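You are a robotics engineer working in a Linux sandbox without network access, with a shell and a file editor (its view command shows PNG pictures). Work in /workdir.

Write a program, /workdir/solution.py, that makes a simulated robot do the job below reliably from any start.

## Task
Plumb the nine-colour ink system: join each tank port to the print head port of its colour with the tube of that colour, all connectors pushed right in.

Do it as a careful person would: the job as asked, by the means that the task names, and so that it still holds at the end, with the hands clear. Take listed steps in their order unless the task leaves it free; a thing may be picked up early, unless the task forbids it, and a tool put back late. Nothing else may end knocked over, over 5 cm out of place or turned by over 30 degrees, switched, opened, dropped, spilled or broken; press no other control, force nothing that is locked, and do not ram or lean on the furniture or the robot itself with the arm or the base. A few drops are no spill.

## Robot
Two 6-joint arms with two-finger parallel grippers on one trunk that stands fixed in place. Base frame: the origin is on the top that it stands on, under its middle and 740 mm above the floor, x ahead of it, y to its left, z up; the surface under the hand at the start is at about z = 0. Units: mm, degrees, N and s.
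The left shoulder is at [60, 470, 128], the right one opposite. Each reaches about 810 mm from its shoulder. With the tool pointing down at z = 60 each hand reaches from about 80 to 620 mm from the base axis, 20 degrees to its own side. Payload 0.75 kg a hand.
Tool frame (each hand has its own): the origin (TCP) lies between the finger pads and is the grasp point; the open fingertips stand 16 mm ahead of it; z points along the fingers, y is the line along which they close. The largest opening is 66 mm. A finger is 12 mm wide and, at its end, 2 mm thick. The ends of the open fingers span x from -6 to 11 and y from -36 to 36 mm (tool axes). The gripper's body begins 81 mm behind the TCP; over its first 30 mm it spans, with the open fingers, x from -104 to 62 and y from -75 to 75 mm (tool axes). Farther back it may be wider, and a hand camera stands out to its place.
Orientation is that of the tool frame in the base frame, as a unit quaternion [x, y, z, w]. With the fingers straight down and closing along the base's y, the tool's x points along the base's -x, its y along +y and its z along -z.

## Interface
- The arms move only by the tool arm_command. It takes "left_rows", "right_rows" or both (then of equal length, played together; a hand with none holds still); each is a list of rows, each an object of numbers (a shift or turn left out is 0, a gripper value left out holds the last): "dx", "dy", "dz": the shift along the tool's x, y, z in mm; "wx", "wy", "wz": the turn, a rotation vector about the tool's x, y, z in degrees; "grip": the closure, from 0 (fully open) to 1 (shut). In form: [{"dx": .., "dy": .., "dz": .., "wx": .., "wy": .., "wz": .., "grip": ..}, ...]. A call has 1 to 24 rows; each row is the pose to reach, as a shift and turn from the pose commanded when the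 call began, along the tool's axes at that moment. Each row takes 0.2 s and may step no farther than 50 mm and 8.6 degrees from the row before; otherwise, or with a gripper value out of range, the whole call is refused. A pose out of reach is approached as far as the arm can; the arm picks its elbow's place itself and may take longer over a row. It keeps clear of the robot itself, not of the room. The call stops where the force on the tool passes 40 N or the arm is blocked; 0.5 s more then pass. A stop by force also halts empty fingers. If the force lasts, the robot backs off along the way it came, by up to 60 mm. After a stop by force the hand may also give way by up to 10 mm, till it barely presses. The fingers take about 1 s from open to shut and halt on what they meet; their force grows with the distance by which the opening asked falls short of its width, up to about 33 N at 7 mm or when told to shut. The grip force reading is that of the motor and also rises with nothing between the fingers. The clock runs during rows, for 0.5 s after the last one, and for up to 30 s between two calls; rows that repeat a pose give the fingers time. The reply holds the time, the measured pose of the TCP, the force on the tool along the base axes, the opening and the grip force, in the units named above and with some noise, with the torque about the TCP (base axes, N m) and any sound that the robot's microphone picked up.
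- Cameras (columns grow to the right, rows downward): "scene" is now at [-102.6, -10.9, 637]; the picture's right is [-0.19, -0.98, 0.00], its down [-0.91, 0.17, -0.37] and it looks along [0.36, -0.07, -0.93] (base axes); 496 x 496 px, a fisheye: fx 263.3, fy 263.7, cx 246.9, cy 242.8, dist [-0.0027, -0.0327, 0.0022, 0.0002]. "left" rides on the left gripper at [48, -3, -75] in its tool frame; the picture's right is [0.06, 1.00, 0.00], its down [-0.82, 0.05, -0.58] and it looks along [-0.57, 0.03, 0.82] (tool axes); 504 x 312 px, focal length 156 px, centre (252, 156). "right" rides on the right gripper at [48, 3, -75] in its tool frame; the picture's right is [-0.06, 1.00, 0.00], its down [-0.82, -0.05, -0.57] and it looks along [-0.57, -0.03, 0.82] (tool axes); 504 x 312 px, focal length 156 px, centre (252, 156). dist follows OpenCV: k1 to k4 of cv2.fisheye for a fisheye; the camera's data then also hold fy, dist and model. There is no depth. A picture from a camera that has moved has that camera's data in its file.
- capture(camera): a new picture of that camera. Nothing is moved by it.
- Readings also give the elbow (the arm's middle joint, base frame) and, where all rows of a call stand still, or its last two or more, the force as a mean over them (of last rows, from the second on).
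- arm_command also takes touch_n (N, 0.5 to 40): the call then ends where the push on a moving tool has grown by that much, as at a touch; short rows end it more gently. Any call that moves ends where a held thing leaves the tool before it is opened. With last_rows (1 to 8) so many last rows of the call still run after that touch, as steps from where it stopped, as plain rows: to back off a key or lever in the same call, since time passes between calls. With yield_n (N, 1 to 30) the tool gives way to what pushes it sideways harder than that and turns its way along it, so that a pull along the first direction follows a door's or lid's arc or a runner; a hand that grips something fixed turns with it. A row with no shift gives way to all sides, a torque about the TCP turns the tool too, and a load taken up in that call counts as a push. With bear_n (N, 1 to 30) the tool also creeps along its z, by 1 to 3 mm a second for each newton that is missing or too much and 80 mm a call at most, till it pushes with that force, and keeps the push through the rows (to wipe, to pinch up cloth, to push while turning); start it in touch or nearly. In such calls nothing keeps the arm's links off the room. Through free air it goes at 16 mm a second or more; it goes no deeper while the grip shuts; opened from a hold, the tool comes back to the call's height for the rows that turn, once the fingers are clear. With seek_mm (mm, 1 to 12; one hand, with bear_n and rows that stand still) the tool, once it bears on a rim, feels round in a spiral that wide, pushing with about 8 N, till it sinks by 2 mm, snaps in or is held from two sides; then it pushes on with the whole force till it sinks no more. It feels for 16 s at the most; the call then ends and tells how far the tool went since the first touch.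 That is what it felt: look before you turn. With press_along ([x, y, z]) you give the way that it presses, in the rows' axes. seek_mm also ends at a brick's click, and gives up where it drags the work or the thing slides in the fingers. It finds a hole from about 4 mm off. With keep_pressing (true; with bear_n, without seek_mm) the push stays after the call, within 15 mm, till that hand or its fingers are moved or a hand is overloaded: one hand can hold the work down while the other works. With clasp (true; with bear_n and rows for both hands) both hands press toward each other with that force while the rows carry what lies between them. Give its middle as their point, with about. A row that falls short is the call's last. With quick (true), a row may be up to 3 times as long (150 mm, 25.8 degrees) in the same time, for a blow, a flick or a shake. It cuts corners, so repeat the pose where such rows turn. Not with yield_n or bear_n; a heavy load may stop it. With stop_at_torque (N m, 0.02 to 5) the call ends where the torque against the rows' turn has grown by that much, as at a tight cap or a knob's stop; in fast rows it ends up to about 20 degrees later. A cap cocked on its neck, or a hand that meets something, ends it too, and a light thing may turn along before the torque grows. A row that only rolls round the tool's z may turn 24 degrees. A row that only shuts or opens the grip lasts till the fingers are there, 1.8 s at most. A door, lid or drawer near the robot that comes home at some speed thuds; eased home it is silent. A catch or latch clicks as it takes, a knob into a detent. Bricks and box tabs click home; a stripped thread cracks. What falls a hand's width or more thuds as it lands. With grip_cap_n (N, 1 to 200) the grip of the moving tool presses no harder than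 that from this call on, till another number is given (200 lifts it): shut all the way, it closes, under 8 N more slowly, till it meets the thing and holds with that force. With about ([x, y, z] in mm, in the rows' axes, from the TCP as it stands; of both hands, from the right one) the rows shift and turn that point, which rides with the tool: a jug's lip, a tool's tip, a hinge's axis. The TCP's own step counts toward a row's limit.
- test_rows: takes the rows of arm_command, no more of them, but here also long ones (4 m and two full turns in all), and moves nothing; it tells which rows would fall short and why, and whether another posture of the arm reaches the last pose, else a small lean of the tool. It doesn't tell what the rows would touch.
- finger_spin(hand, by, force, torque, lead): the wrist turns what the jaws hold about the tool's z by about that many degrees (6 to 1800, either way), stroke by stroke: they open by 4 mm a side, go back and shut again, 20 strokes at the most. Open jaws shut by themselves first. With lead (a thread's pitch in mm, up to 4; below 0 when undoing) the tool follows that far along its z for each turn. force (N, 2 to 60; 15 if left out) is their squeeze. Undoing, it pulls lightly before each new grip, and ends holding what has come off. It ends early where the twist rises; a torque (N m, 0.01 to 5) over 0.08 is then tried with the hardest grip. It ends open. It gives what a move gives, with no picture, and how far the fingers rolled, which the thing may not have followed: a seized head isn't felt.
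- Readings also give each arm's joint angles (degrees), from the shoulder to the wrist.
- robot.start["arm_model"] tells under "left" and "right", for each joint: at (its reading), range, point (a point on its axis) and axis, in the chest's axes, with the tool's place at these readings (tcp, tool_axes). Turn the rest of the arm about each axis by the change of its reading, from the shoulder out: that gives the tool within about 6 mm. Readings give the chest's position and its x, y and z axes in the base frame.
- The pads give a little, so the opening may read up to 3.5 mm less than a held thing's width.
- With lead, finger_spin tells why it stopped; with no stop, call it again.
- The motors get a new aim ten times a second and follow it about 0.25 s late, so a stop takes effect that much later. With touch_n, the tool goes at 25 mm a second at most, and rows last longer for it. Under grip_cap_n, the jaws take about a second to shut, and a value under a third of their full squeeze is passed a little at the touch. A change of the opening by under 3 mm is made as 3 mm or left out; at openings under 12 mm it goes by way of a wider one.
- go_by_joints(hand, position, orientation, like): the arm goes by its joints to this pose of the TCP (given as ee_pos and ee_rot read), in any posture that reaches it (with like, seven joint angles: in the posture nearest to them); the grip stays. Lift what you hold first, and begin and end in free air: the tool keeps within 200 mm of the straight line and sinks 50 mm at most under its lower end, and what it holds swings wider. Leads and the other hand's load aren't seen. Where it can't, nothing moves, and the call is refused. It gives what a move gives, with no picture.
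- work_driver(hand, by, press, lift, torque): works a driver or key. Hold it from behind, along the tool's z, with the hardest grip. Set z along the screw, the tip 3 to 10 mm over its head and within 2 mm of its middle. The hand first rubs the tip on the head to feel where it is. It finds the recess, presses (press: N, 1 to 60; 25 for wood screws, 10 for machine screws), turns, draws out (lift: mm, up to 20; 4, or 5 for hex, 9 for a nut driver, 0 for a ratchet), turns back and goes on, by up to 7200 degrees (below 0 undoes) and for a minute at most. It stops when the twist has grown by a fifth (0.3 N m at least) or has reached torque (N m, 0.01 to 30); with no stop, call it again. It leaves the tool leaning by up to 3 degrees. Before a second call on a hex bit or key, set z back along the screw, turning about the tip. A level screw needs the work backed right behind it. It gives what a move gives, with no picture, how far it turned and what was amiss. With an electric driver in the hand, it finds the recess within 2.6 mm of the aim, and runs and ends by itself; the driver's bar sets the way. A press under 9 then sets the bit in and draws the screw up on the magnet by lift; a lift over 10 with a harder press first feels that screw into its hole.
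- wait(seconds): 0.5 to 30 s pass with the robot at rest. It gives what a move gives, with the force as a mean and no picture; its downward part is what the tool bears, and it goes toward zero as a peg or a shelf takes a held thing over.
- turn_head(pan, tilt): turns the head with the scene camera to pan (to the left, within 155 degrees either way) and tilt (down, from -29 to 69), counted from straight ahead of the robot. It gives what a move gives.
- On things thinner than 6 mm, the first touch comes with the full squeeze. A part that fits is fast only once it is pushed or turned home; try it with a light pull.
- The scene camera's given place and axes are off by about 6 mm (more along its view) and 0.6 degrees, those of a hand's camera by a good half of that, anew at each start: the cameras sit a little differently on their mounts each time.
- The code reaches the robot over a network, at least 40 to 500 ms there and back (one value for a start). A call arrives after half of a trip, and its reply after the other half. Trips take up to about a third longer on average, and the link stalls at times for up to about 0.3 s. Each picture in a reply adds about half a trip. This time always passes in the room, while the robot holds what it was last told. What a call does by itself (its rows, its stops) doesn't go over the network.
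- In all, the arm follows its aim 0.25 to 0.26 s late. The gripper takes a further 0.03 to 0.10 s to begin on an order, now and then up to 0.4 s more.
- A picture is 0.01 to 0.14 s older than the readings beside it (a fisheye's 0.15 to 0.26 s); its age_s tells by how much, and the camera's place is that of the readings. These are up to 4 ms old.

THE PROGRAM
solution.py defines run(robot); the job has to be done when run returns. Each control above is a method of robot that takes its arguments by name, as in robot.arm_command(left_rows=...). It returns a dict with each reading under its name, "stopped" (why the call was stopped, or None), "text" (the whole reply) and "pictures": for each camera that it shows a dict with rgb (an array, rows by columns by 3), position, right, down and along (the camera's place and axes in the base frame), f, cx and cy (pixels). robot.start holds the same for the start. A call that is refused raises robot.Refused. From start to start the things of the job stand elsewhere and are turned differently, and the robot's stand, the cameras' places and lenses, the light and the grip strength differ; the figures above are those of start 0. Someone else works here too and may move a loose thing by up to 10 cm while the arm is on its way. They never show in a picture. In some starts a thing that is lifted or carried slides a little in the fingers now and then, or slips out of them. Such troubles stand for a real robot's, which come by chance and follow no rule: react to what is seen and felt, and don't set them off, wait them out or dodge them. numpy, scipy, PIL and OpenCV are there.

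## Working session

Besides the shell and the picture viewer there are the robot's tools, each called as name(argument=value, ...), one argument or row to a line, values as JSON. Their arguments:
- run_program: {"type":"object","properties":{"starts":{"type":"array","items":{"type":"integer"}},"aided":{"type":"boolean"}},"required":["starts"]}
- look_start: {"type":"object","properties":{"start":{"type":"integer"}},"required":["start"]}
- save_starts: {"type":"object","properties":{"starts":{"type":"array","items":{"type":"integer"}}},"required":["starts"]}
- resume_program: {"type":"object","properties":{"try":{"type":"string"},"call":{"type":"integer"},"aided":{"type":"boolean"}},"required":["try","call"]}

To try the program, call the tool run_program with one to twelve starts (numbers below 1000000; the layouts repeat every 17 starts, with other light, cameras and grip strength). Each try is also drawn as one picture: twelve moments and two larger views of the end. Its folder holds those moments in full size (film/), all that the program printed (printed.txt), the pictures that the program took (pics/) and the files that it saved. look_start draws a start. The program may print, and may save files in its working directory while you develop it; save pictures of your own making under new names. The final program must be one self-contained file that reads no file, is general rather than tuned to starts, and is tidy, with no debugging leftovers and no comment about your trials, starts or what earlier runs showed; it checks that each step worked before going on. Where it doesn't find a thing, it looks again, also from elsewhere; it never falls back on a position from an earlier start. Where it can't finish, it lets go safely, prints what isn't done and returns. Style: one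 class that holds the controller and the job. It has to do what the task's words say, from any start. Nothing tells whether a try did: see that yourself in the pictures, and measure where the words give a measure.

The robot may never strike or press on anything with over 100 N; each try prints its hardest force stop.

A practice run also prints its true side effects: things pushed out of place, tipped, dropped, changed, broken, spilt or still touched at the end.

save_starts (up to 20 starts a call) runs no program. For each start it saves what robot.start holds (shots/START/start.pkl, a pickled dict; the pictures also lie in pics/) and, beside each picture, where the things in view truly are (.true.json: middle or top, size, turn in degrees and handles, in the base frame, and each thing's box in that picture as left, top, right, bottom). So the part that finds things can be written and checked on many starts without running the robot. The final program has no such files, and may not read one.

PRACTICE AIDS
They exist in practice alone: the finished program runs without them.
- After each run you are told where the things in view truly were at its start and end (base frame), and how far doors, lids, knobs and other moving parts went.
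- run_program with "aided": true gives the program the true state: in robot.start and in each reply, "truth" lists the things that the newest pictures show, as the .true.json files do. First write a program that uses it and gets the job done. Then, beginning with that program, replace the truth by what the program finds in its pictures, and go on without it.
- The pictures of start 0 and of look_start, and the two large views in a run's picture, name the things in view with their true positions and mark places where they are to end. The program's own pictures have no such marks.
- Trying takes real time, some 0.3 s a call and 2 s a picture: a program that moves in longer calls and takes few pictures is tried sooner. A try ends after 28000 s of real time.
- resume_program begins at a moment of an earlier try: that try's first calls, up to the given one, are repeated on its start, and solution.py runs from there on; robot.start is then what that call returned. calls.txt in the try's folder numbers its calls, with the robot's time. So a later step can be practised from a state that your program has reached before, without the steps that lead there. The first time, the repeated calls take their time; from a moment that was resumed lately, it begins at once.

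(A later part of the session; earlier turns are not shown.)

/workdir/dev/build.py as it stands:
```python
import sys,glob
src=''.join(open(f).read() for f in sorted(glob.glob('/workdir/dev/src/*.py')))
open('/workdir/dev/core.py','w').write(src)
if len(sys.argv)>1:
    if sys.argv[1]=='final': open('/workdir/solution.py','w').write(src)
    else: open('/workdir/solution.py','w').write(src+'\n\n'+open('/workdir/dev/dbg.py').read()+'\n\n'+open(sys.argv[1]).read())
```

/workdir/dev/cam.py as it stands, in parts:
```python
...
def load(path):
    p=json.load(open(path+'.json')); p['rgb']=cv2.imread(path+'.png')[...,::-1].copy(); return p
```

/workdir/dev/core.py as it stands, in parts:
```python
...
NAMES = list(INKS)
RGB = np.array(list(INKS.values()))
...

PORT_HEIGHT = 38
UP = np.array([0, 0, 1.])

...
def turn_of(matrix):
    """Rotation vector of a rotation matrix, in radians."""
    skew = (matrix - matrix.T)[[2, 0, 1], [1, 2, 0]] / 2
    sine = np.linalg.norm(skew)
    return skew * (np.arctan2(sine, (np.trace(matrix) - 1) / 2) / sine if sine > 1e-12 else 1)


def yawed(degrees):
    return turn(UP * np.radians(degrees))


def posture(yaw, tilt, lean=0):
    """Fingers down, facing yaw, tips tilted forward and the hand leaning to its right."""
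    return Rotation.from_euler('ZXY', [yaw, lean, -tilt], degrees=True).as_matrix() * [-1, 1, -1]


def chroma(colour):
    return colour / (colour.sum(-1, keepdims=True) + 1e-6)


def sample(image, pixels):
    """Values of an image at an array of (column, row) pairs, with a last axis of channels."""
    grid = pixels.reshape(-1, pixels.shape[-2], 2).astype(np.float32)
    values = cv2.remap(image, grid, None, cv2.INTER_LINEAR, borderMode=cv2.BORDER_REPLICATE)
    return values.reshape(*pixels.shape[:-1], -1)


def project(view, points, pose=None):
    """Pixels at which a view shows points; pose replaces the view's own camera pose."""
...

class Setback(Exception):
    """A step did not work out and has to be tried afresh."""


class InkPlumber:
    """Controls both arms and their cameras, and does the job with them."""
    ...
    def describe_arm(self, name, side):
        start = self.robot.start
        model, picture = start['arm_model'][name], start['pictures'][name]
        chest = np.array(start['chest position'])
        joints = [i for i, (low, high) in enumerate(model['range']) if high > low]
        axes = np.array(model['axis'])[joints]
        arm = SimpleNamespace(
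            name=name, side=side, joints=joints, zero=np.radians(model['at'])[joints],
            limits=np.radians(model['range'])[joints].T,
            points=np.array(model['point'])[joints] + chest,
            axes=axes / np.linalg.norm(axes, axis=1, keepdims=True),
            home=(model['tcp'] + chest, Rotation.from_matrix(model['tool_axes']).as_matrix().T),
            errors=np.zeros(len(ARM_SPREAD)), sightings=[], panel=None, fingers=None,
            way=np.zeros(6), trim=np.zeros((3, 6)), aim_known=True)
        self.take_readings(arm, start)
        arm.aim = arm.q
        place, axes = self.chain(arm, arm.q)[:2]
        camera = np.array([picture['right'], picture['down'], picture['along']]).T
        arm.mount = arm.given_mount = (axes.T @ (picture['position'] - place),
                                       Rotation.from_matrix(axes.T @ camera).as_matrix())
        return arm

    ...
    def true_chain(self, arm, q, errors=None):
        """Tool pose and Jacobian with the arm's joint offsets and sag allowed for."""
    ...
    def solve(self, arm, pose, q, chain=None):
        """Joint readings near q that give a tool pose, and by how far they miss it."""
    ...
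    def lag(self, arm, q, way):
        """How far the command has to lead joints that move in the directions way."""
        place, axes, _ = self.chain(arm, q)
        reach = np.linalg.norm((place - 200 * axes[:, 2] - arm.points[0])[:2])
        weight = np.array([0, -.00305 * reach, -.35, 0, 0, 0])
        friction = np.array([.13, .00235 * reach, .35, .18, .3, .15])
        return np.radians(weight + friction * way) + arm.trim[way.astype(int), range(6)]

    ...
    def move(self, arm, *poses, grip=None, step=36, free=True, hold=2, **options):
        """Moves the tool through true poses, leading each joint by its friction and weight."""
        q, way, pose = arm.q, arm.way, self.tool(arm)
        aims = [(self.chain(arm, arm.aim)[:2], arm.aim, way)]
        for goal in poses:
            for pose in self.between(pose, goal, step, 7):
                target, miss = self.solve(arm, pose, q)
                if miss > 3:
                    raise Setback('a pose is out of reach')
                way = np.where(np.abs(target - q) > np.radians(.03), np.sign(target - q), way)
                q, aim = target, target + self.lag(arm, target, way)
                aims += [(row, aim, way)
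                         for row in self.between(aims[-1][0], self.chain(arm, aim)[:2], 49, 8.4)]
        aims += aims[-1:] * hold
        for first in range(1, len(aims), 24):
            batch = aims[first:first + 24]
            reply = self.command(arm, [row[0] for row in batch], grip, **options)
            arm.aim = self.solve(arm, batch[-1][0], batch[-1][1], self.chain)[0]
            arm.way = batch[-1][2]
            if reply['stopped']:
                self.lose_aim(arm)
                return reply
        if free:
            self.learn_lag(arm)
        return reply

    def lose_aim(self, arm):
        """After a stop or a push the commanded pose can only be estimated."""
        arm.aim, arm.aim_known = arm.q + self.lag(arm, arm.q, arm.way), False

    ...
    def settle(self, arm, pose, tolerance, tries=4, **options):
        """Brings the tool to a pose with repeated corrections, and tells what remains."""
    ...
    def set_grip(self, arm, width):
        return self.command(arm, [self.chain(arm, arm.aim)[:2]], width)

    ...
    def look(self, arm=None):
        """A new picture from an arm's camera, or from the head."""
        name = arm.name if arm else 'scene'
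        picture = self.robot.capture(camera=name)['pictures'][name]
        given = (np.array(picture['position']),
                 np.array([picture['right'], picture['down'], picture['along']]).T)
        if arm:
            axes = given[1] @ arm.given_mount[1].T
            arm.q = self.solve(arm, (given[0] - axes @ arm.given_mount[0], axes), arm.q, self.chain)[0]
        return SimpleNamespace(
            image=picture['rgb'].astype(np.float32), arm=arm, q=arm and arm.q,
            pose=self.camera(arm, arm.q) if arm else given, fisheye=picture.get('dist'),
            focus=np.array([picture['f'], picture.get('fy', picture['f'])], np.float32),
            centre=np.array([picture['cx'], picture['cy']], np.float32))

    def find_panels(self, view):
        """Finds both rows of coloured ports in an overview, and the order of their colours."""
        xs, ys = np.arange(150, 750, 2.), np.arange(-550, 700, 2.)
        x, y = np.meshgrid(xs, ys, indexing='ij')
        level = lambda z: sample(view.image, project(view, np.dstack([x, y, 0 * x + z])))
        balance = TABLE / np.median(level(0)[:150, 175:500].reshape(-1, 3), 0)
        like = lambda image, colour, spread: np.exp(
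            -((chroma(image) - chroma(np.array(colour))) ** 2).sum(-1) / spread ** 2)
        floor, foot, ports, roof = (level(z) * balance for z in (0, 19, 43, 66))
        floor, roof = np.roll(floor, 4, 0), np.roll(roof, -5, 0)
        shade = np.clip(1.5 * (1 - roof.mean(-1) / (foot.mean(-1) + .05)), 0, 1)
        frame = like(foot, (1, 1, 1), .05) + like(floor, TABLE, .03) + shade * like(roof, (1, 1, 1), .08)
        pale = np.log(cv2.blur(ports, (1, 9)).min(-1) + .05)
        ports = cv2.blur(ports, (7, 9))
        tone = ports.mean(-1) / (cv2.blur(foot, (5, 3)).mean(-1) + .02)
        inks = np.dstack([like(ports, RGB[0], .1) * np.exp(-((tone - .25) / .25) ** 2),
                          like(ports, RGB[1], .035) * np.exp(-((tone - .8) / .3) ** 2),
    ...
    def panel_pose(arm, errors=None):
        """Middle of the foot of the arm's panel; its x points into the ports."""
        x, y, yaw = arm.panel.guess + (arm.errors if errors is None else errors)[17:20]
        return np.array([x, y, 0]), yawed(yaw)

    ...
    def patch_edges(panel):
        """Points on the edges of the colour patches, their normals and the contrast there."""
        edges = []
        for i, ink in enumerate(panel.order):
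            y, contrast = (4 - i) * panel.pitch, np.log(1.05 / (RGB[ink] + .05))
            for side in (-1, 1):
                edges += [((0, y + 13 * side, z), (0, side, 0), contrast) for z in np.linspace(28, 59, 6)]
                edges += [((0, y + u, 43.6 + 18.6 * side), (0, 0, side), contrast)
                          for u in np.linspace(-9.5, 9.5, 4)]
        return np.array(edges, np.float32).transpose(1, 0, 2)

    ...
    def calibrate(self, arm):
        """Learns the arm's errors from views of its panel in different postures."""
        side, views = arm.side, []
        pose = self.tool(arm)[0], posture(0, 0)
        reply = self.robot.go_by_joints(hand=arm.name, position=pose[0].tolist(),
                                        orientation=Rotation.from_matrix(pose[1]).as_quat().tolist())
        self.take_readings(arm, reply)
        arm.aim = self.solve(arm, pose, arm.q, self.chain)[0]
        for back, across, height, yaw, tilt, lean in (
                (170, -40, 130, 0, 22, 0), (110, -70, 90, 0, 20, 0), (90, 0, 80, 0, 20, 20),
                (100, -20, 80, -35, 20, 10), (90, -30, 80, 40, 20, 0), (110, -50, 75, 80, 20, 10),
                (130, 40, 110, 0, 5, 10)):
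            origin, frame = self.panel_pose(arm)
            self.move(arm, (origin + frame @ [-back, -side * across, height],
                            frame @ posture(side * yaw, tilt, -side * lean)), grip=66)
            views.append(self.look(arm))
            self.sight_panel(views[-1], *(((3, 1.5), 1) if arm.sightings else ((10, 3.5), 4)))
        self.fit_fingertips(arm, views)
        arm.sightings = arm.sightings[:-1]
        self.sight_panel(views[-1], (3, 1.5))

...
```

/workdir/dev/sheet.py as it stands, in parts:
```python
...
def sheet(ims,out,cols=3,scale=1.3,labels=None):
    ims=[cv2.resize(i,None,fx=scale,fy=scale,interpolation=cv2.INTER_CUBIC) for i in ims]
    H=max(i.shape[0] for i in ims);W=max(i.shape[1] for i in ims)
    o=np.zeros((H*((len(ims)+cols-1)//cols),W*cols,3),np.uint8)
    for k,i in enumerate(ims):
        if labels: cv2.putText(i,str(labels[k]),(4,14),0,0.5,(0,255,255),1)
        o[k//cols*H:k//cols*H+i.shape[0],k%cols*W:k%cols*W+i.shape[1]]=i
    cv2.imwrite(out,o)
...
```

View /workdir/pics/a.png

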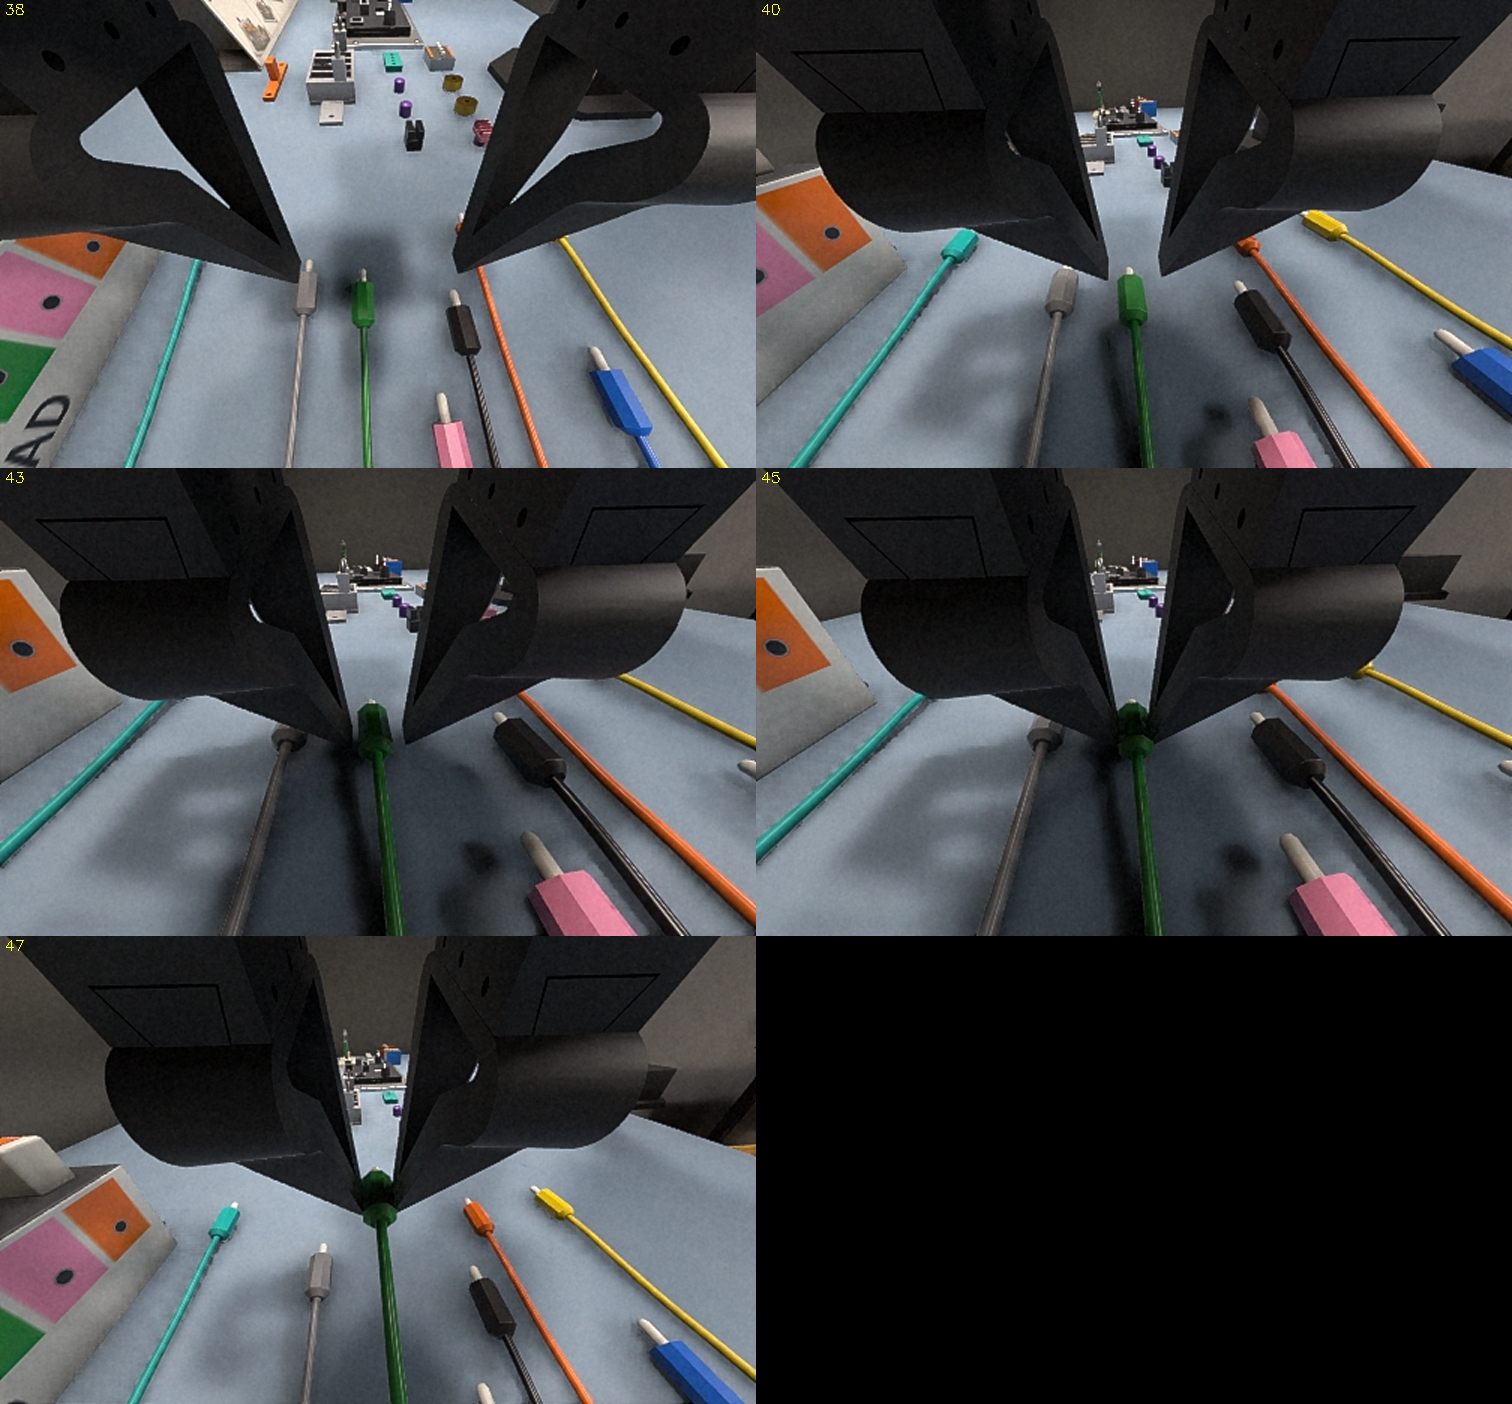

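```bash
cd /workdir; python3 - <<'E'
import re
p='dev/src/00_head.py'; s=open(p).read()
s=s.replace("PORT_HEIGHT = 38\n","""PORT_HEIGHT = 40
RADIUS = 6.5    # of a connector's body, which runs from 18 behind its middle to 7 ahead of it
TIP = 18        # from a connector's middle to the tip of its pin
TILT = 22       # degrees, at which the fingers' front edges stand upright
OPENING = 24    # of the fingers around a connector
""")
s=s.replace("""class Setback(Exception):""",'''def ramp(value, low, high):
    return np.clip((value - low) / (high - low), 0, 1)


def grid(*axes):
    """Every combination of the given coordinates, as rows."""
    return np.stack(np.meshgrid(*axes, indexing='ij'), -1).reshape(-1, len(axes))


def raised(pose, by):
    return pose[0] + UP * by, pose[1]


class Setback(Exception):''')
open(p,'w').write(s)
p='dev/src/10_kin.py'; s=open(p).read()
s=s.replace("panel=None, fingers=None,","panel=None, known={}, plugged=set(),\n            held=None, table=[], bias=np.zeros(3),")
s=s.replace("arm.aim = arm.q\n","arm.aim = arm.neutral = arm.q\n")
s+='''
    def reaches(self, arm, pose):
        """Whether a pose can be taken with room to spare in every joint."""
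        q, miss = self.solve(arm, pose, arm.neutral)
        room = np.degrees(np.minimum(q - arm.limits[0], arm.limits[1] - q))
        return miss < .5 and (room > [5, 5, 8, 5, 4, 4]).all()
'''
open(p,'w').write(s)
p='dev/src/30_panel.py'; s=open(p).read()
s=s.replace("np.linspace(28, 59, 6)","np.linspace(30, 61, 6)").replace("43.6 + 18.6","45.6 + 18.6").replace("(0, 19, 43, 66)","(0, 19, 43, 66)")
s=s.replace("        arm.aim = self.solve(arm, pose, arm.q, self.chain)[0]\n","        arm.aim = arm.neutral = self.solve(arm, pose, arm.q, self.chain)[0]\n")
open(p,'w').write(s)
p='dev/src/20_move.py'; s=open(p).read()
s=s.replace("""                if miss > 3:
                    raise Setback('a pose is out of reach')
""","""                if miss > 40:
                    raise Setback('a pose is out of reach')
""")
s=s.replace("arm.aim, arm.aim_known = arm.q + self.lag(arm, arm.q, arm.way), False","arm.aim, arm.aim_known = arm.q, False")
open(p,'w').write(s)
E
cat > dev/src/40_find.py <<'E'
    # ---------------------------------------------------------------- finding connectors

    def search(self, score, spread, rounds=7):
        """The change near zero that scores best, found by ever narrower random trials."""
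        change, scatter = np.zeros(len(spread)), np.diag(np.square(spread))
        for _ in range(rounds):
            trials = self.random.multivariate_normal(change, scatter, 500)
            best = trials[np.argsort(-score(trials))[:30]]
            change, scatter = best.mean(0), np.cov(best.T) * 1.5 + 1e-4 * np.diag(np.square(spread))
        return change

    def clear_of_fingers(self, view):
        """Mask of the pixels of a hand's picture that look past its fingers."""
        rows, columns = np.indices(view.image.shape[:2])
        place, axes = view.arm.mount
        rays = np.dstack([(np.dstack([columns, rows]) - view.centre) / view.focus, rows * 0 + 1]) @ axes.T
        x, y, _ = np.moveaxis(place + rays * (16 - place[2]) / np.maximum(rays[..., 2:], .01), 2, 0)
        beside = np.abs(y) - view.width / 2
        clear = (x > 11.5 - .25 * beside) | (beside < -1.5 + .17 * np.minimum(x, 0))
        clear[[0, -1]] = clear[:, [0, -1]] = False
        return clear

    def classify(self, view):
        """How much each pixel looks like each ink, and last like a white connector pin."""
        clear = self.clear_of_fingers(view)
        pixels = project(view, grid(np.arange(100, 460, 4.), np.arange(-280, 520, 4.), [0])[:, None].reshape(90, -1, 3))
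        seen = sample(view.image, pixels)[sample(clear.astype(np.float32), pixels)[..., 0] > .9]
        seen = seen[seen.mean(1) > .5 * np.percentile(seen.mean(1), 80)]
        image = view.image / np.median(seen, 0)
        tint = chroma(image + .03)
        u, v = tint[..., 0] - tint[..., 2], (tint[..., 1] - 1 / 3) * 1.55
        hue, strength = np.degrees(np.arctan2(v, u)), np.hypot(u, v)
        near = lambda centre, spread: np.exp(-(((hue - centre + 180) % 360 - 180) / spread) ** 2)
        light = image.mean(-1)
        tone = light / (cv2.medianBlur(np.clip(light * 120, 1, 255).astype(np.uint8), 41) / 120)
        warm = ramp(u, .02, .05) * ramp(strength, .16, .11) * ramp(np.abs(v), .05, .025)
        return (clear[..., None] * np.dstack([
            ramp(tone, .6, .45) * ramp(strength, .2, .14), warm * ramp(tone, .4, .55),
            near(186, 22) * ramp(strength, .05, .15), near(143, 22) * ramp(strength, .05, .14),
            near(-29, 12) * ramp(strength, .18, .3),
            near(-36, 16) * ramp(strength, .05, .11) * ramp(strength, .36, .28),
            near(13, 13) * ramp(strength, .1, .2), near(-9, 11) * ramp(strength, .12, .22),
            near(84, 30) * ramp(strength, .05, .13), warm * ramp(tone, 1.05, 1.3)])).astype(np.float32)

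    def find_connector(self, view, classes, ink, around, radius):
        """The likeliest loose connector of an ink within radius of a spot on the table."""
        arm = view.arm
        parts = ((grid(np.linspace(-16, 5, 6), [-4.5, 0, 4.5]), 1, 0),
                 (grid(np.linspace(-16, 5, 6), [-9.5, 9.5]), -.6, 0),
                 (grid([9.5, 12.5], [-5, 5]), -.3, 0), (grid([-20.5, -23.5], [-5.5, 5.5]), -.3, 0),
                 (grid([-22, -28, -34, -40], [0]), .3, 0), (grid([9.5, 12.5, 15.5], [0]), .3, 1))
        points = np.concatenate([part[0] for part in parts]) @ [1, 1j]
        weights = np.concatenate([np.tile(np.eye(2)[layer] * weight / len(spots), (len(spots), 1))
                                  for spots, weight, layer in parts])
        maps = cv2.GaussianBlur(classes[..., [ink, -1]], (0, 0), .6)

        def score(poses):
            spots = (poses[:, :2] @ [1, 1j])[:, None] + np.exp(1j * np.radians(poses[:, 2:])) * points
            spots = np.dstack([spots.real, spots.imag, np.full(spots.shape, RADIUS)])
            return (sample(maps, project(view, spots)) * weights).sum((1, 2))

        steps = np.arange(-radius, radius + 1, 2.)
        spots = (grid(steps, steps, [0]) + [*around[:2], RADIUS]).reshape(len(steps), -1, 3)
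        seen = sample(maps, project(view, spots))[..., 0]
        blobs = cv2.GaussianBlur(seen, (0, 0), 2.2) - .7 * cv2.GaussianBlur(seen, (0, 0), 6)
        blobs *= self.may_lie_at(arm, ink, spots) & (blobs == cv2.dilate(blobs, np.ones((9, 9))))
        found = []
        for peak in np.argsort(-blobs, None)[:5]:
            if blobs.flat[peak] > .05:
                poses = grid([-4, 0, 4], [-4, 0, 4], np.arange(-180, 180, 8)).astype(float)
                ahead = np.exp(1j * np.radians(poses[:, 2])) * 5.5
                poses[:, :2] += spots.reshape(-1, 3)[peak, :2] + np.c_[ahead.real, ahead.imag]
                pose = poses[score(poses).argmax()]
                pose = pose + self.search(lambda trials: score(pose + trials), [2, 2, 6], 4)
                found.append(SimpleNamespace(score=score(pose[None])[0], place=np.r_[pose[:2], RADIUS],
                                             yaw=(pose[2] + 180) % 360 - 180))
        return max(found, key=lambda connector: connector.score, default=None)

    def may_lie_at(self, arm, ink, spots):
        """Whether spots are on the arm's part of the open table."""
        x, y = spots[..., 0], spots[..., 1]
        free = (x > 40) & (x < 560) & (y > (100 if arm.side > 0 else -360)) & (y < (660 if arm.side > 0 else 140))
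        free &= np.hypot(x - arm.points[0][0], y - arm.points[0][1]) > 55
        for server in self.arms:
            origin, frame = self.panel_pose(server)
            local = (spots - origin) @ frame
            free &= (local[..., 0] < -5) | (np.abs(local[..., 1]) > 4.5 * server.panel.pitch + 25)
        return free

    def look_down(self, arm, spot, height=200):
        """Takes a picture from above a spot, or as near to it as the arm gets."""
        home = np.array([280, 100 + 300 * arm.side, height])
        for share in np.linspace(0, 1, 11):
            pose = (1 - share) * np.r_[spot[:2], height] + share * home, posture(0, 0)
            if self.reaches(arm, pose):
                break
        self.travel(arm, pose, grip=OPENING)
        view = self.look(arm)
        return view, self.classify(view)

    def survey(self, arm):
        """Notes where the connectors on the arm's side lie."""
        for x in (400, 270, 140):
            spot = np.array([x, 100 + 290 * arm.side])
            view, classes = self.look_down(arm, spot)
            for ink in range(9):
                seen = self.find_connector(view, classes, ink, spot, 220)
                if seen and (ink not in arm.known or seen.score > arm.known[ink].score):
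                    arm.known[ink] = seen

    def locate(self, arm, ink):
        """Looks for a connector where it was seen last, and then all over the arm's side."""
        spots = [arm.known[ink].place] if ink in arm.known else []
        spots += [(x, 100 + across * arm.side) for across in (320, 150, 450) for x in (400, 270, 140)]
        best = None
        for spot in spots:
            seen = self.find_connector(*self.look_down(arm, spot), ink, spot, 200)
            if seen and (best is None or seen.score > best.score):
                best = arm.known[ink] = seen
            if best and best.score > .6:
                return best
        if best is None:
            raise Setback('its connector is not to be seen')
        return best

E
cat > dev/src/50_grasp.py <<'E'
    # ---------------------------------------------------------------- grasping

    def travel(self, arm, pose, *further, **options):
        """Goes to a pose by a way that passes high over the tubes."""
        start = self.tool(arm)
        height = lambda end: raised(end, max(0, 100 - end[0][2]))
        return self.move(arm, height(start), height(pose), pose, *further, **options)

    def hits_panel(self, pose):
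        """Whether the hand would touch a panel, or what stands behind its face."""
        corners = np.r_[grid([-104, -20, 62], [-75, 0, 75], [-81, -111]),
                        grid([-12, 12], [-1, 1], [-45]) * [1, 38, 1], grid([-1, 10], [-15, 15], [16])]
        for server, height in zip(self.arms, (135, 85)):
            origin, frame = self.panel_pose(server)
            x, y, z = ((corners @ pose[1].T + pose[0] - origin) @ frame).T
            if ((np.abs(y) < 4.5 * server.panel.pitch + 25)
                    & ((x > -3) & (z < 72) | (x > 8) & (z < height + 6))).any():
                return True
        return False

    @staticmethod
    def grasp_at(connector, swing, lean, tilt=TILT):
        """The tool's pose with the fingertips on the table around a connector, and the
        pose that the connector then takes in the tool's frame."""
        axes = posture(connector.yaw + swing, tilt, lean)
        lie = posture(0, tilt).T
        depth = (RADIUS - 7.5 * abs(np.sin(np.radians(lean)))) / np.cos(np.radians(lean))
        middle = [9.2, 0, 16] + lie @ [9.5 if abs(swing) < 90 else 0, 0, depth]
        body = connector.place + yawed(connector.yaw) @ [-5, 0, 0]
        return (body - axes @ (middle + lie @ [-5 if abs(swing) < 90 else 5, 0, 0]), axes), (middle, lie)

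    def plan_grasp(self, arm, connector, swings, leans, tilts=(TILT,)):
        options = sorted(grid(swings, leans, tilts).tolist(),
                         key=lambda option: abs(option[0]) + abs(option[1]) + abs(option[2] - TILT))
        for option in options:
            pose = self.grasp_at(connector, *option)[0]
            if not self.hits_panel(pose) and self.reaches(arm, pose) and self.reaches(arm, raised(pose, 40)):
                return option
        return None

    def fetch(self, arm, ink):
        """Takes up the arm's end of a tube so that it can be plugged in."""
        connector = self.locate(arm, ink)
        option = self.plan_grasp(arm, connector, [0, -8, 8, -16, 16, -24, 24], range(-24, 25, 6))
        if option is None:
            raise Setback('no grasp')
        self.travel(arm, raised(self.grasp_at(connector, *option)[0], 40), grip=OPENING)
        view = self.look(arm)
        connector = self.find_connector(view, self.classify(view), ink, connector.place, 30)
        if connector is None or connector.score < .45:
            raise Setback('the connector is not where it was')
        arm.known[ink] = connector
        option = self.plan_grasp(arm, connector, [0, -8, 8, -16, 16, -24, 24], range(-24, 25, 6))
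        if option is None:
            raise Setback('no grasp')
        pose, grasp = self.grasp_at(connector, *option)
        self.move(arm, raised(pose, 30), raised(pose, 16))
        self.settle(arm, raised(pose, 8), 1.5, 3)
        self.move(arm, raised(pose, -4), free=False)
        self.set_grip(arm, 0)
        arm.table.append(self.tool(arm)[0][2] - pose[0][2])
        arm.held = SimpleNamespace(ink=ink, grasp=grasp, change=np.zeros(5), origin=pose)
        if not 10 < arm.width < 14:
            raise Setback('the fingers missed the connector')
        self.move(arm, raised(pose, 60))
        self.look(arm)

    def let_go(self, arm):
        """Puts down whatever the hand holds where it came from, and lifts the hand."""
        if arm.held and arm.width > 3:
            if self.tool(arm)[0][2] > arm.held.origin[0][2] + 10:
                self.travel(arm, raised(arm.held.origin, 20), raised(arm.held.origin, 2))
        arm.held = None
        self.set_grip(arm, OPENING)
        pose = self.tool(arm)
        self.move(arm, raised(pose, max(0, 100 - pose[0][2])))

E
cat > dev/src/60_plug.py <<'E'
    # ---------------------------------------------------------------- plugging in

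    @staticmethod
    def held_points(held, points, change=None):
        """Points of the held connector in the tool's frame. A change is its shift along,
        across and up, and the degrees by which its pin points up and to the left."""
        change = (held.change if change is None else change)[..., None, :]
        along, across, up = np.moveaxis(np.asarray(points, float) + [4.5, 0, 0], -1, 0)
        pitch, yaw = np.radians(change[..., 3]), np.radians(change[..., 4])
        local = np.stack([along * np.cos(pitch) - up * np.sin(pitch) - 4.5, across + along * yaw,
                          along * np.sin(pitch) + up * np.cos(pitch)], -1) + change[..., :3]
        return held.grasp[0] + local @ held.grasp[1].T

    def measure_held(self, view):
        """Finds how the connector sits in the fingers from its pin and the outline of its rear."""
        arm, held = view.arm, view.arm.held
        tool = self.true_chain(arm, view.q)
        camera = tool[1].T @ (view.pose[0] - tool[0]), tool[1].T @ view.pose[1]
        logs = np.log(cv2.GaussianBlur(view.image, (0, 0), .6) + 6)
        lacking = np.log(1.1 / RGB[held.ink])
        white = logs @ (lacking / lacking.sum()).astype(np.float32)
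        pin = np.r_[grid([0], [-1.2, 0, 1.2], [0]), grid([0], [-1.2, 1.2], [-2.6, 2.6]),
                    grid([0], [-3.8, 3.8], [0])] + [12.3, 0, 4.3]
        angles = np.radians(np.r_[np.linspace(-60, -10, 5), np.linspace(190, 240, 5)])
        rim = np.c_[0 * angles, np.cos(angles), np.sin(angles)]
        at = lambda image, points, changes: sample(
            image, project(view, self.held_points(held, points, changes), camera))

        def evidence(changes):
            levels = at(white, pin, changes)[..., 0]
            inner, outer = (at(logs, rim * radius - [15, 0, 0], changes) for radius in (5.7, 7.9))
            edge = np.linalg.norm(outer - inner, axis=-1)
            return levels[:, :3].mean(1) - levels[:, 3:].mean(1), np.sqrt(edge).mean(1)

        spread = np.array([2.5, .5, .5, 1.5, 1.5])

        def score(changes):
            blob, edge = evidence(changes)
            return 30 * np.log(np.maximum(blob, 0) + .1) + 30 * np.log(edge) - 2 * np.log1p((changes / spread) ** 2 / 3).sum(1)

        held.change = self.search(score, spread * [1, 1.5, 2, 2, 1], 9)
        held.evidence = [value[0] for value in evidence(held.change[None])]

    def measure_port(self, view, ink):
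        """The true middle of a port, where the picture shows its dark hole in a light ring."""
        place, axes = self.port(view.arm, ink)
        angles = np.linspace(0, 2 * np.pi, 20, endpoint=False)
        circle = np.c_[0 * angles, np.cos(angles), np.sin(angles)]
        logs = np.log(cv2.GaussianBlur(view.image.mean(-1), (0, 0), .6) + 10)

        def score(shifts):
            middles = np.c_[0 * shifts[:, 0], shifts][:, None]
            ring, hole = (sample(logs, project(view, place + (middles + circle * radius) @ axes.T))[..., 0]
                          for radius in (3.5, 2.1))
            return np.tanh(ring - hole).mean(1)

        shifts = grid(*[np.arange(-4, 4.1, .4)] * 2)
        shift = shifts[score(shifts).argmax()]
        shift = shift + self.search(lambda trials: score(shift + trials), [.3, .3], 3)
        self.hole = shift, score(shift[None])[0]
        return place + axes @ [0, *shift], axes

    def tip_at(self, arm, port):
        """Where the held pin's tip is in a port's frame."""
        place, axes = self.tool(arm)
        return (place + axes @ self.held_points(arm.held, [[TIP, 0, 0]])[0] - port[0]) @ port[1]

    def pose_for(self, arm, port, lean, tip):
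        """The tool's pose that puts the pin's tip at a place in a port's frame."""
        axes = port[1] @ posture(0, TILT, lean)
        return port[0] + port[1] @ tip - axes @ self.held_points(arm.held, [[TIP, 0, 0]])[0], axes

    def plug(self, arm, ink):
        """Lines the held connector up with its port and pushes it home."""
        port = self.port(arm, ink)
        for lean in -arm.side * np.arange(0, 46, 5):
            if self.reaches(arm, self.pose_for(arm, port, lean, [25, 0, 5])):
                break
        at = lambda depth, side=0, up=0: self.pose_for(arm, port, lean, [depth, side, up])
        self.travel(arm, at(-30, up=25), at(-30), at(-22))
        for side, up in ((0, 0), (0, 0), (0, .9), (0, -.9), (.9, 0), (-.9, 0)):
            self.move(arm, at(-12))
            if arm.width < 9:
                raise Setback('the connector has slipped out of the fingers')
            view = self.look(arm)
            self.sight_panel(view, (1.5, .7))
            self.measure_held(view)
            port = self.measure_port(view, ink)
            self.move(arm, at(-6, side, up))
            self.move(arm, at(-1.5, side, up))
            self.note('before', self.tip_at(arm, port))
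            self.move(arm, at(3, side, up), free=False)
            first = self.tip_at(arm, port)
            self.move(arm, at(6.5, side, up), free=False)
            second = self.tip_at(arm, port)
            self.note('tap', first, second)
            self.look(arm)
            if second[0] > 2.6 or second[0] - first[0] > 1.1:
                for depth in (11, 15, 19, 22):
                    reply = self.move(arm, at(depth, *second[1:]), free=False)
                    self.note('push', depth, self.tip_at(arm, port), 'snap' in reply['text'])
                    if 'snap' in reply['text']:
                        break
                else:
                    self.look(arm)
                    self.move(arm, at(-22), free=False)
                    raise Setback('the connector did not snap in')
                tip = self.tip_at(arm, port)
                self.move(arm, at(tip[0] - .5, *tip[1:]), free=False)
                self.set_grip(arm, OPENING)
                self.look(arm)
                self.move(arm, at(tip[0] - 8, tip[1] + 25 * np.tan(np.radians(-lean)), 25), at(-10, 60 * np.tan(np.radians(-lean)), 60))
                arm.held = None
                arm.plugged.add(ink)
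                return
            self.move(arm, at(-22))
        raise Setback('the pin does not enter its port')

    def note(self, *words):
        pass

E
cat > dev/src/70_job.py <<'E'
    # ---------------------------------------------------------------- the job

    def prepare(self):
        self.robot.turn_head(pan=15, tilt=50)
        self.robot.wait(seconds=.5)
        self.left.panel, self.right.panel = self.find_panels(self.look())
        for arm in self.arms:
            self.calibrate(arm)
            self.survey(arm)

    def order_of_work(self):
        """Tubes nearest to the panels first; of each, first the end that disturbs the other least."""
        place = lambda arm, ink: arm.known[ink].place if ink in arm.known else self.port(arm, ink)[0]
        work = []
        for ink in sorted(range(9), key=lambda ink: -sum(place(arm, ink)[0] for arm in self.arms)):
            span = lambda arms: np.linalg.norm(self.port(arms[0], ink)[0] - place(arms[1], ink))
            arms = min((self.arms, self.arms[::-1]), key=lambda arms: abs(span(arms) - 530))
            work += [(arm, ink) for arm in arms]
        return work

    def connect(self, arm, ink):
        for _ in range(3):
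            try:
                self.fetch(arm, ink)
                self.plug(arm, ink)
                break
            except Setback as setback:
                self.note('SETBACK', setback)
                self.let_go(arm)
        self.travel(arm, (np.array([280, 100 + 330 * arm.side, 200]), posture(0, 0)))

    def do_job(self):
        self.prepare()
        for arm, ink in self.order_of_work():
            self.connect(arm, ink)
        self.look()


def run(robot):
    InkPlumber(robot).do_job()
E
sed -i 's/arm=arm, q=arm and arm.q,/arm=arm, q=arm and arm.q, width=arm and arm.width,/' dev/src/30_panel.py
cat > dev/dbg.py <<'E'
import pickle, time, traceback, copy
np.set_printoptions(precision=1, suppress=True, linewidth=220)
def say(*a): print(*a, file=open('notes.txt', 'a'))
class Spy:
    def __init__(s, robot):
        s.r = robot; s.start = robot.start; s.Refused = robot.Refused; s.n = 0; s.last = robot.start; s.truth = robot.start.get('truth')
    def __getattr__(s, name):
        def f(**kw):
            t = time.time(); r = getattr(s.r, name)(**kw); s.n += 1
            if 'clock' in r: s.last = r
            if r.get('truth'): s.truth = r['truth']
            o = {k: (len(v) if 'rows' in k else v) for k, v in kw.items()}
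            extra = ' | '.join(l for l in r['text'].split('\n') if not l.startswith(('clock', 'left_', 'right_', 'chest', 'head pan', 'truth', 'left joints', 'right joints'))) if name != 'capture' else ''
            say('#%d' % s.n, name, o, 't', r.get('clock'), 'real %.1f' % (time.time()-t), extra[:400])
            if extra and name == 'arm_command' and extra != 'heard: snap': say('>', s.n, 'TEXT', extra[:300])
            return r
        return f
class Dev(InkPlumber):
    def __init__(s, robot, path=None):
        s.kept = []; s.stage = ''; s.ink = None
        if path: s.robot = Spy(robot); s.restore('/workdir/runs/'+path)
        else: super().__init__(Spy(robot))
    def note(s, *a): say('>', s.robot.n, *a)
    def move(s, arm, *poses, **kw):
        r = super().move(arm, *poses, **kw)
        p, R = s.tool(arm)
        say('   ', arm.name, 'at', p, 'err', p-poses[-1][0], np.degrees(turn_of(R@poses[-1][1].T)), 'F', arm.force, 'w', arm.width, 'way', arm.way.astype(int), 'trim', np.round(100*np.degrees(arm.trim[arm.way.astype(int), range(6)])).astype(int))
        return r
    def look(s, arm=None):
        v = super().look(arm)
        import sys
        a = arm and copy.deepcopy(SimpleNamespace(**{k: x for k, x in vars(arm).items() if k != 'sightings'}))
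        s.kept.append(dict(vars(v), arm=a, image=cv2.imencode('.png', v.image.astype(np.uint8))[1], n=s.robot.n, tool=arm and s.tool(arm), truth=s.robot.truth, by=sys._getframe(1).f_code.co_name, ink=s.ink, stage=s.stage))
        return v
    def sight_panel(s, view, *a, **k):
        ok = super().sight_panel(view, *a, **k)
        if ok: f = view.arm.sightings[-1]; say('    sight', f.support, f.change, view.arm.errors)
        else: s.note('sight failed')
        return ok
    def find_connector(s, view, classes, ink, around, radius, *a, **k):
        c = super().find_connector(view, classes, ink, around, radius, *a, **k)
        s.kept[-1].setdefault('found', []).append((ink, copy.deepcopy(c), around, radius))
        if s.stage: s.note('found', radius, c and ('%.2f' % c.score, c.place[:2], int(c.yaw)))
        return c
    def plan_grasp(s, *a, **k):
        o = super().plan_grasp(*a, **k)
        if o is None or o[:2] != [0, 0]: s.note('grasp', o)
        return o
    def measure_held(s, view, *a, **k):
        r = super().measure_held(view, *a, **k); h = view.arm.held
        s.kept[-1]['held'] = copy.deepcopy(h); s.kept[-1]['pose'] = view.pose
        s.note('held', h.change, np.round(100*np.array(h.evidence)).astype(int), 'w', view.arm.width, 'table %.1f' % view.arm.table[-1]); return r
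    def measure_port(s, view, ink):
        r = super().measure_port(view, ink); s.kept[-1]['port'] = r; s.note('hole', r[0]-s.port(view.arm, ink)[0], '%.2f' % s.hole[1]); return r
    def connect(s, arm, ink, *a, **k):
        s.dump(); s.ink = ink; s.stage = 'c'; s.note('=====', arm.name, NAMES[ink], 't', s.robot.last['clock'])
        r = super().connect(arm, ink, *a, **k); s.save(); return r
    def state(s): return {k: v for k, v in vars(s).items() if k not in ('robot', 'kept')}
    def dump(s, name=None):
        pickle.dump((s.state(), s.robot.n), open('state%s.pkl' % (s.robot.n if name is None else name), 'wb'))
    def restore(s, path):
        st, n = pickle.load(open(path, 'rb')); vars(s).update(st); s.robot.n = n
    def save(s): pickle.dump(s.kept, open('views.pkl', 'wb'))
    def finish(s): s.save(); s.dump('')
def guarded(d, f):
    try: f(d)
    except Exception: traceback.print_exc(); say(traceback.format_exc())
    d.finish()
E
cat > dev/full.py <<'E'
def run(robot): guarded(Dev(robot), Dev.do_job)
E
cat > dev/e7.py <<'E'
def job(d):
    d.prepare()
    for arm, ink in d.order_of_work()[:6]: d.connect(arm, ink)
    d.look()
def run(robot): guarded(Dev(robot), job)
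E
cat > dev/vw.py <<'E'
import sys,pickle,glob; sys.path.insert(0,'/workdir/dev')
from core import *
from sheet import sheet
np.set_printoptions(precision=1,suppress=True,linewidth=220)
def rundirs(g): return sorted(glob.glob('/workdir/runs/'+g))
def views(run):
    V=[SimpleNamespace(**v) for v in pickle.load(open(run+'/views.pkl','rb'))]
    for v in V: v.image=(cv2.imdecode(v.image,1) if v.image.ndim<3 else v.image).astype(np.float32)
    return V
def plumber(run):
    d=InkPlumber.__new__(InkPlumber); vars(d).update(pickle.load(open(run+'/state.pkl','rb'))[0]); return d
def ortho(v,x0,x1,y0,y1,z=7,s=1):
    X,Y=np.meshgrid(np.arange(x1,x0,-1/s),np.arange(y1,y0,-1/s),indexing='ij')
    return sample(v.image,project(v,np.dstack([X,Y,X*0+z])))
def bgr(i): return np.clip(i,0,255).astype(np.uint8)[...,::-1].copy()
def up(v): return bgr(v.image[::-1,::-1] if v.arm else v.image[60:372])
E
cat > dev/g.sh <<'E'
for r in /workdir/runs/$1; do echo "## $r"; grep -v -E "^(#|    (left|right|sight))" $r/notes.txt | cut -c1-200 | sed 's/^> //; s/  */ /g; s/\[ /[/g' ; done
E
python3 dev/build.py dev/e7.py; python3 - <<'E'
import sys; sys.path.insert(0,'/workdir/dev')
from vw import *
import time
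run='/workdir/runs/012_start0'; d=plumber(run); V=views(run)
for a in d.arms: a.neutral=a.zero; a.known={}
ims=[]
for v in V:
    if v.n in (38,40):
        v.arm=d.right; t=time.time(); c=d.classify(v); print(time.time()-t)
        for ink in range(9):
            f=d.find_connector(v,c,ink,(350,-170),150); print(NAMES[ink],f and (round(f.score,2),f.place,round(f.yaw)), round(time.time()-t,2))
            if ink==8: g=f
        i=v.image.copy(); i[~d.clear_of_fingers(v)]+=[60,0,0]; ims.append(bgr(i[::-1,::-1]))
sheet(ims,'/workdir/pics/a.png',2,1.2)
t=time.time(); o=d.plan_grasp(d.right,g,[0,-8,8],range(-24,25,6)); print(o,time.time()-t, d.grasp_at(g,*o))
for v in V:
    if v.n in (49,51,53):
        v.arm=d.right; d.right.held=SimpleNamespace(ink=8,grasp=d.grasp_at(g,*o)[1],change=np.zeros(5))
        d.measure_held(v); print(d.right.held.change,d.right.held.evidence,d.held_points(d.right.held,[[18,0,0]])); d.measure_port(v,8); print(d.hole)
E
```

```text
0.11795854568481445
black (np.float64(1.25), array([ 307.5, -160.8,    6.5]), -91) 0.18
grey (np.float64(1.48), array([ 395.9, -187.2,    6.5]), -89) 0.24
blue (np.float64(1.37), array([ 240.2, -124.7,    6.5]), -94) 0.27
teal (np.float64(0.78), array([ 465.4, -195.2,    6.5]), -87) 0.33
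red (np.float64(0.48), array([ 324.5, -109.6,    6.5]), -89) 0.35
pink (np.float64(1.03), array([ 325.1, -109.8,    6.5]), -93) 0.37
yellow (np.float64(0.81), array([ 222.1, -197.4,    6.5]), -86) 0.43
orange (np.float64(0.64), array([ 283.9, -178.8,    6.5]), -96) 0.48
green (np.float64(1.49), array([ 361. , -178.7,    6.5]), -92) 0.52
0.08173942565917969
black (np.float64(1.31), array([ 307.8, -161.5,    6.5]), -92) 0.14
grey (np.float64(1.23), array([ 396.2, -185.7,    6.5]), -88) 0.19
blue (np.float64(0.74), array([ 245.8, -124.6,    6.5]), 3) 0.22
teal (np.float64(0.93), array([ 466.5, -211.3,    6.5]), -86) 0.27
red (np.float64(0.46), array([ 326.6, -109.7,    6.5]), -98) 0.3
pink (np.float64(0.57), array([ 328.4, -111.3,    6.5]), -115) 0.33
yellow (np.float64(0.88), array([ 221.1, -209. ,    6.5]), -89) 0.39
orange (np.float64(0.64), array([ 288.8, -191.4,    6.5]), -90) 0.44
green (np.float64(1.42), array([ 361.5, -178.8,    6.5]), -91) 0.48
[0, 0, 22] 0.012617111206054688 ((array([ 361.5, -171.9,   18.3]), array([[ 0. ,  1. , -0. ],
       [ 0.9, -0. , -0.4],
       [-0.4,  0. , -0.9]])), (array([-2. ,  0. , 13.5]), array([[-0.9, -0. , -0.4],
       [-0. ,  1. ,  0. ],
       [ 0.4,  0. , -0.9]])))
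[-1.3  0.2 -0.2 -2.6  0.8] [np.float32(0.78071785), np.float32(1.2602818)] [[-17.    0.5  20.9]]
(array([-0.2, -2.5]), np.float32(0.53345066))
[-1.4  0.2 -0.3 -4.2 -0.1] [np.float32(1.44541), np.float32(1.2696213)] [[-16.6   0.2  21.5]]
(array([-0. , -2.1]), np.float32(0.57662934))
[-1.2  0.4 -0.2 -3.1  0.6] [np.float32(1.4459577), np.float32(1.2305195)] [[-17.    0.6  21.1]]
(array([-0.1, -2.4]), np.float32(0.6859158))
```

View /workdir/pics/a.png

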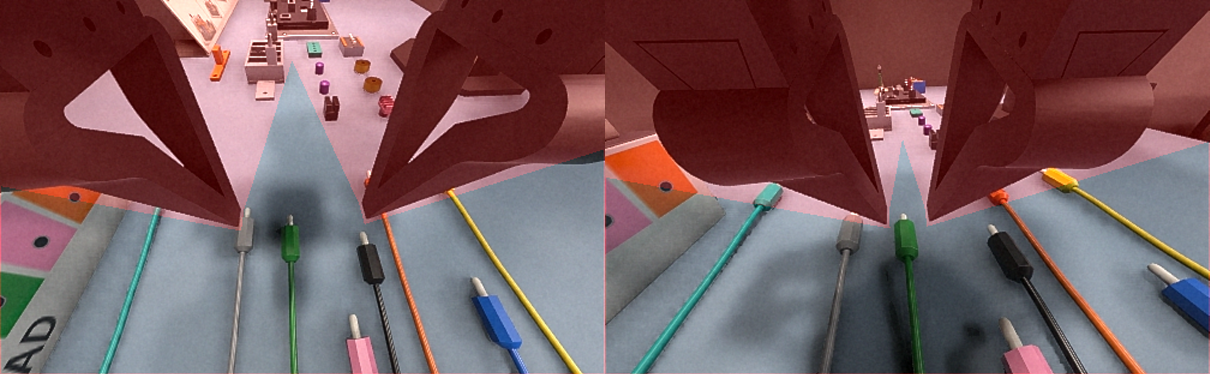

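```bash
cd /workdir; sed -i 's/(x > 11.5 - .25 \* beside) | (beside < -1.5 + .17 \* np.minimum(x, 0))/(x > 11.5 - .32 * beside) | (beside < -1.5)/' dev/src/40_find.py; python3 dev/build.py dev/e7.py
```

```text
(no output)
```

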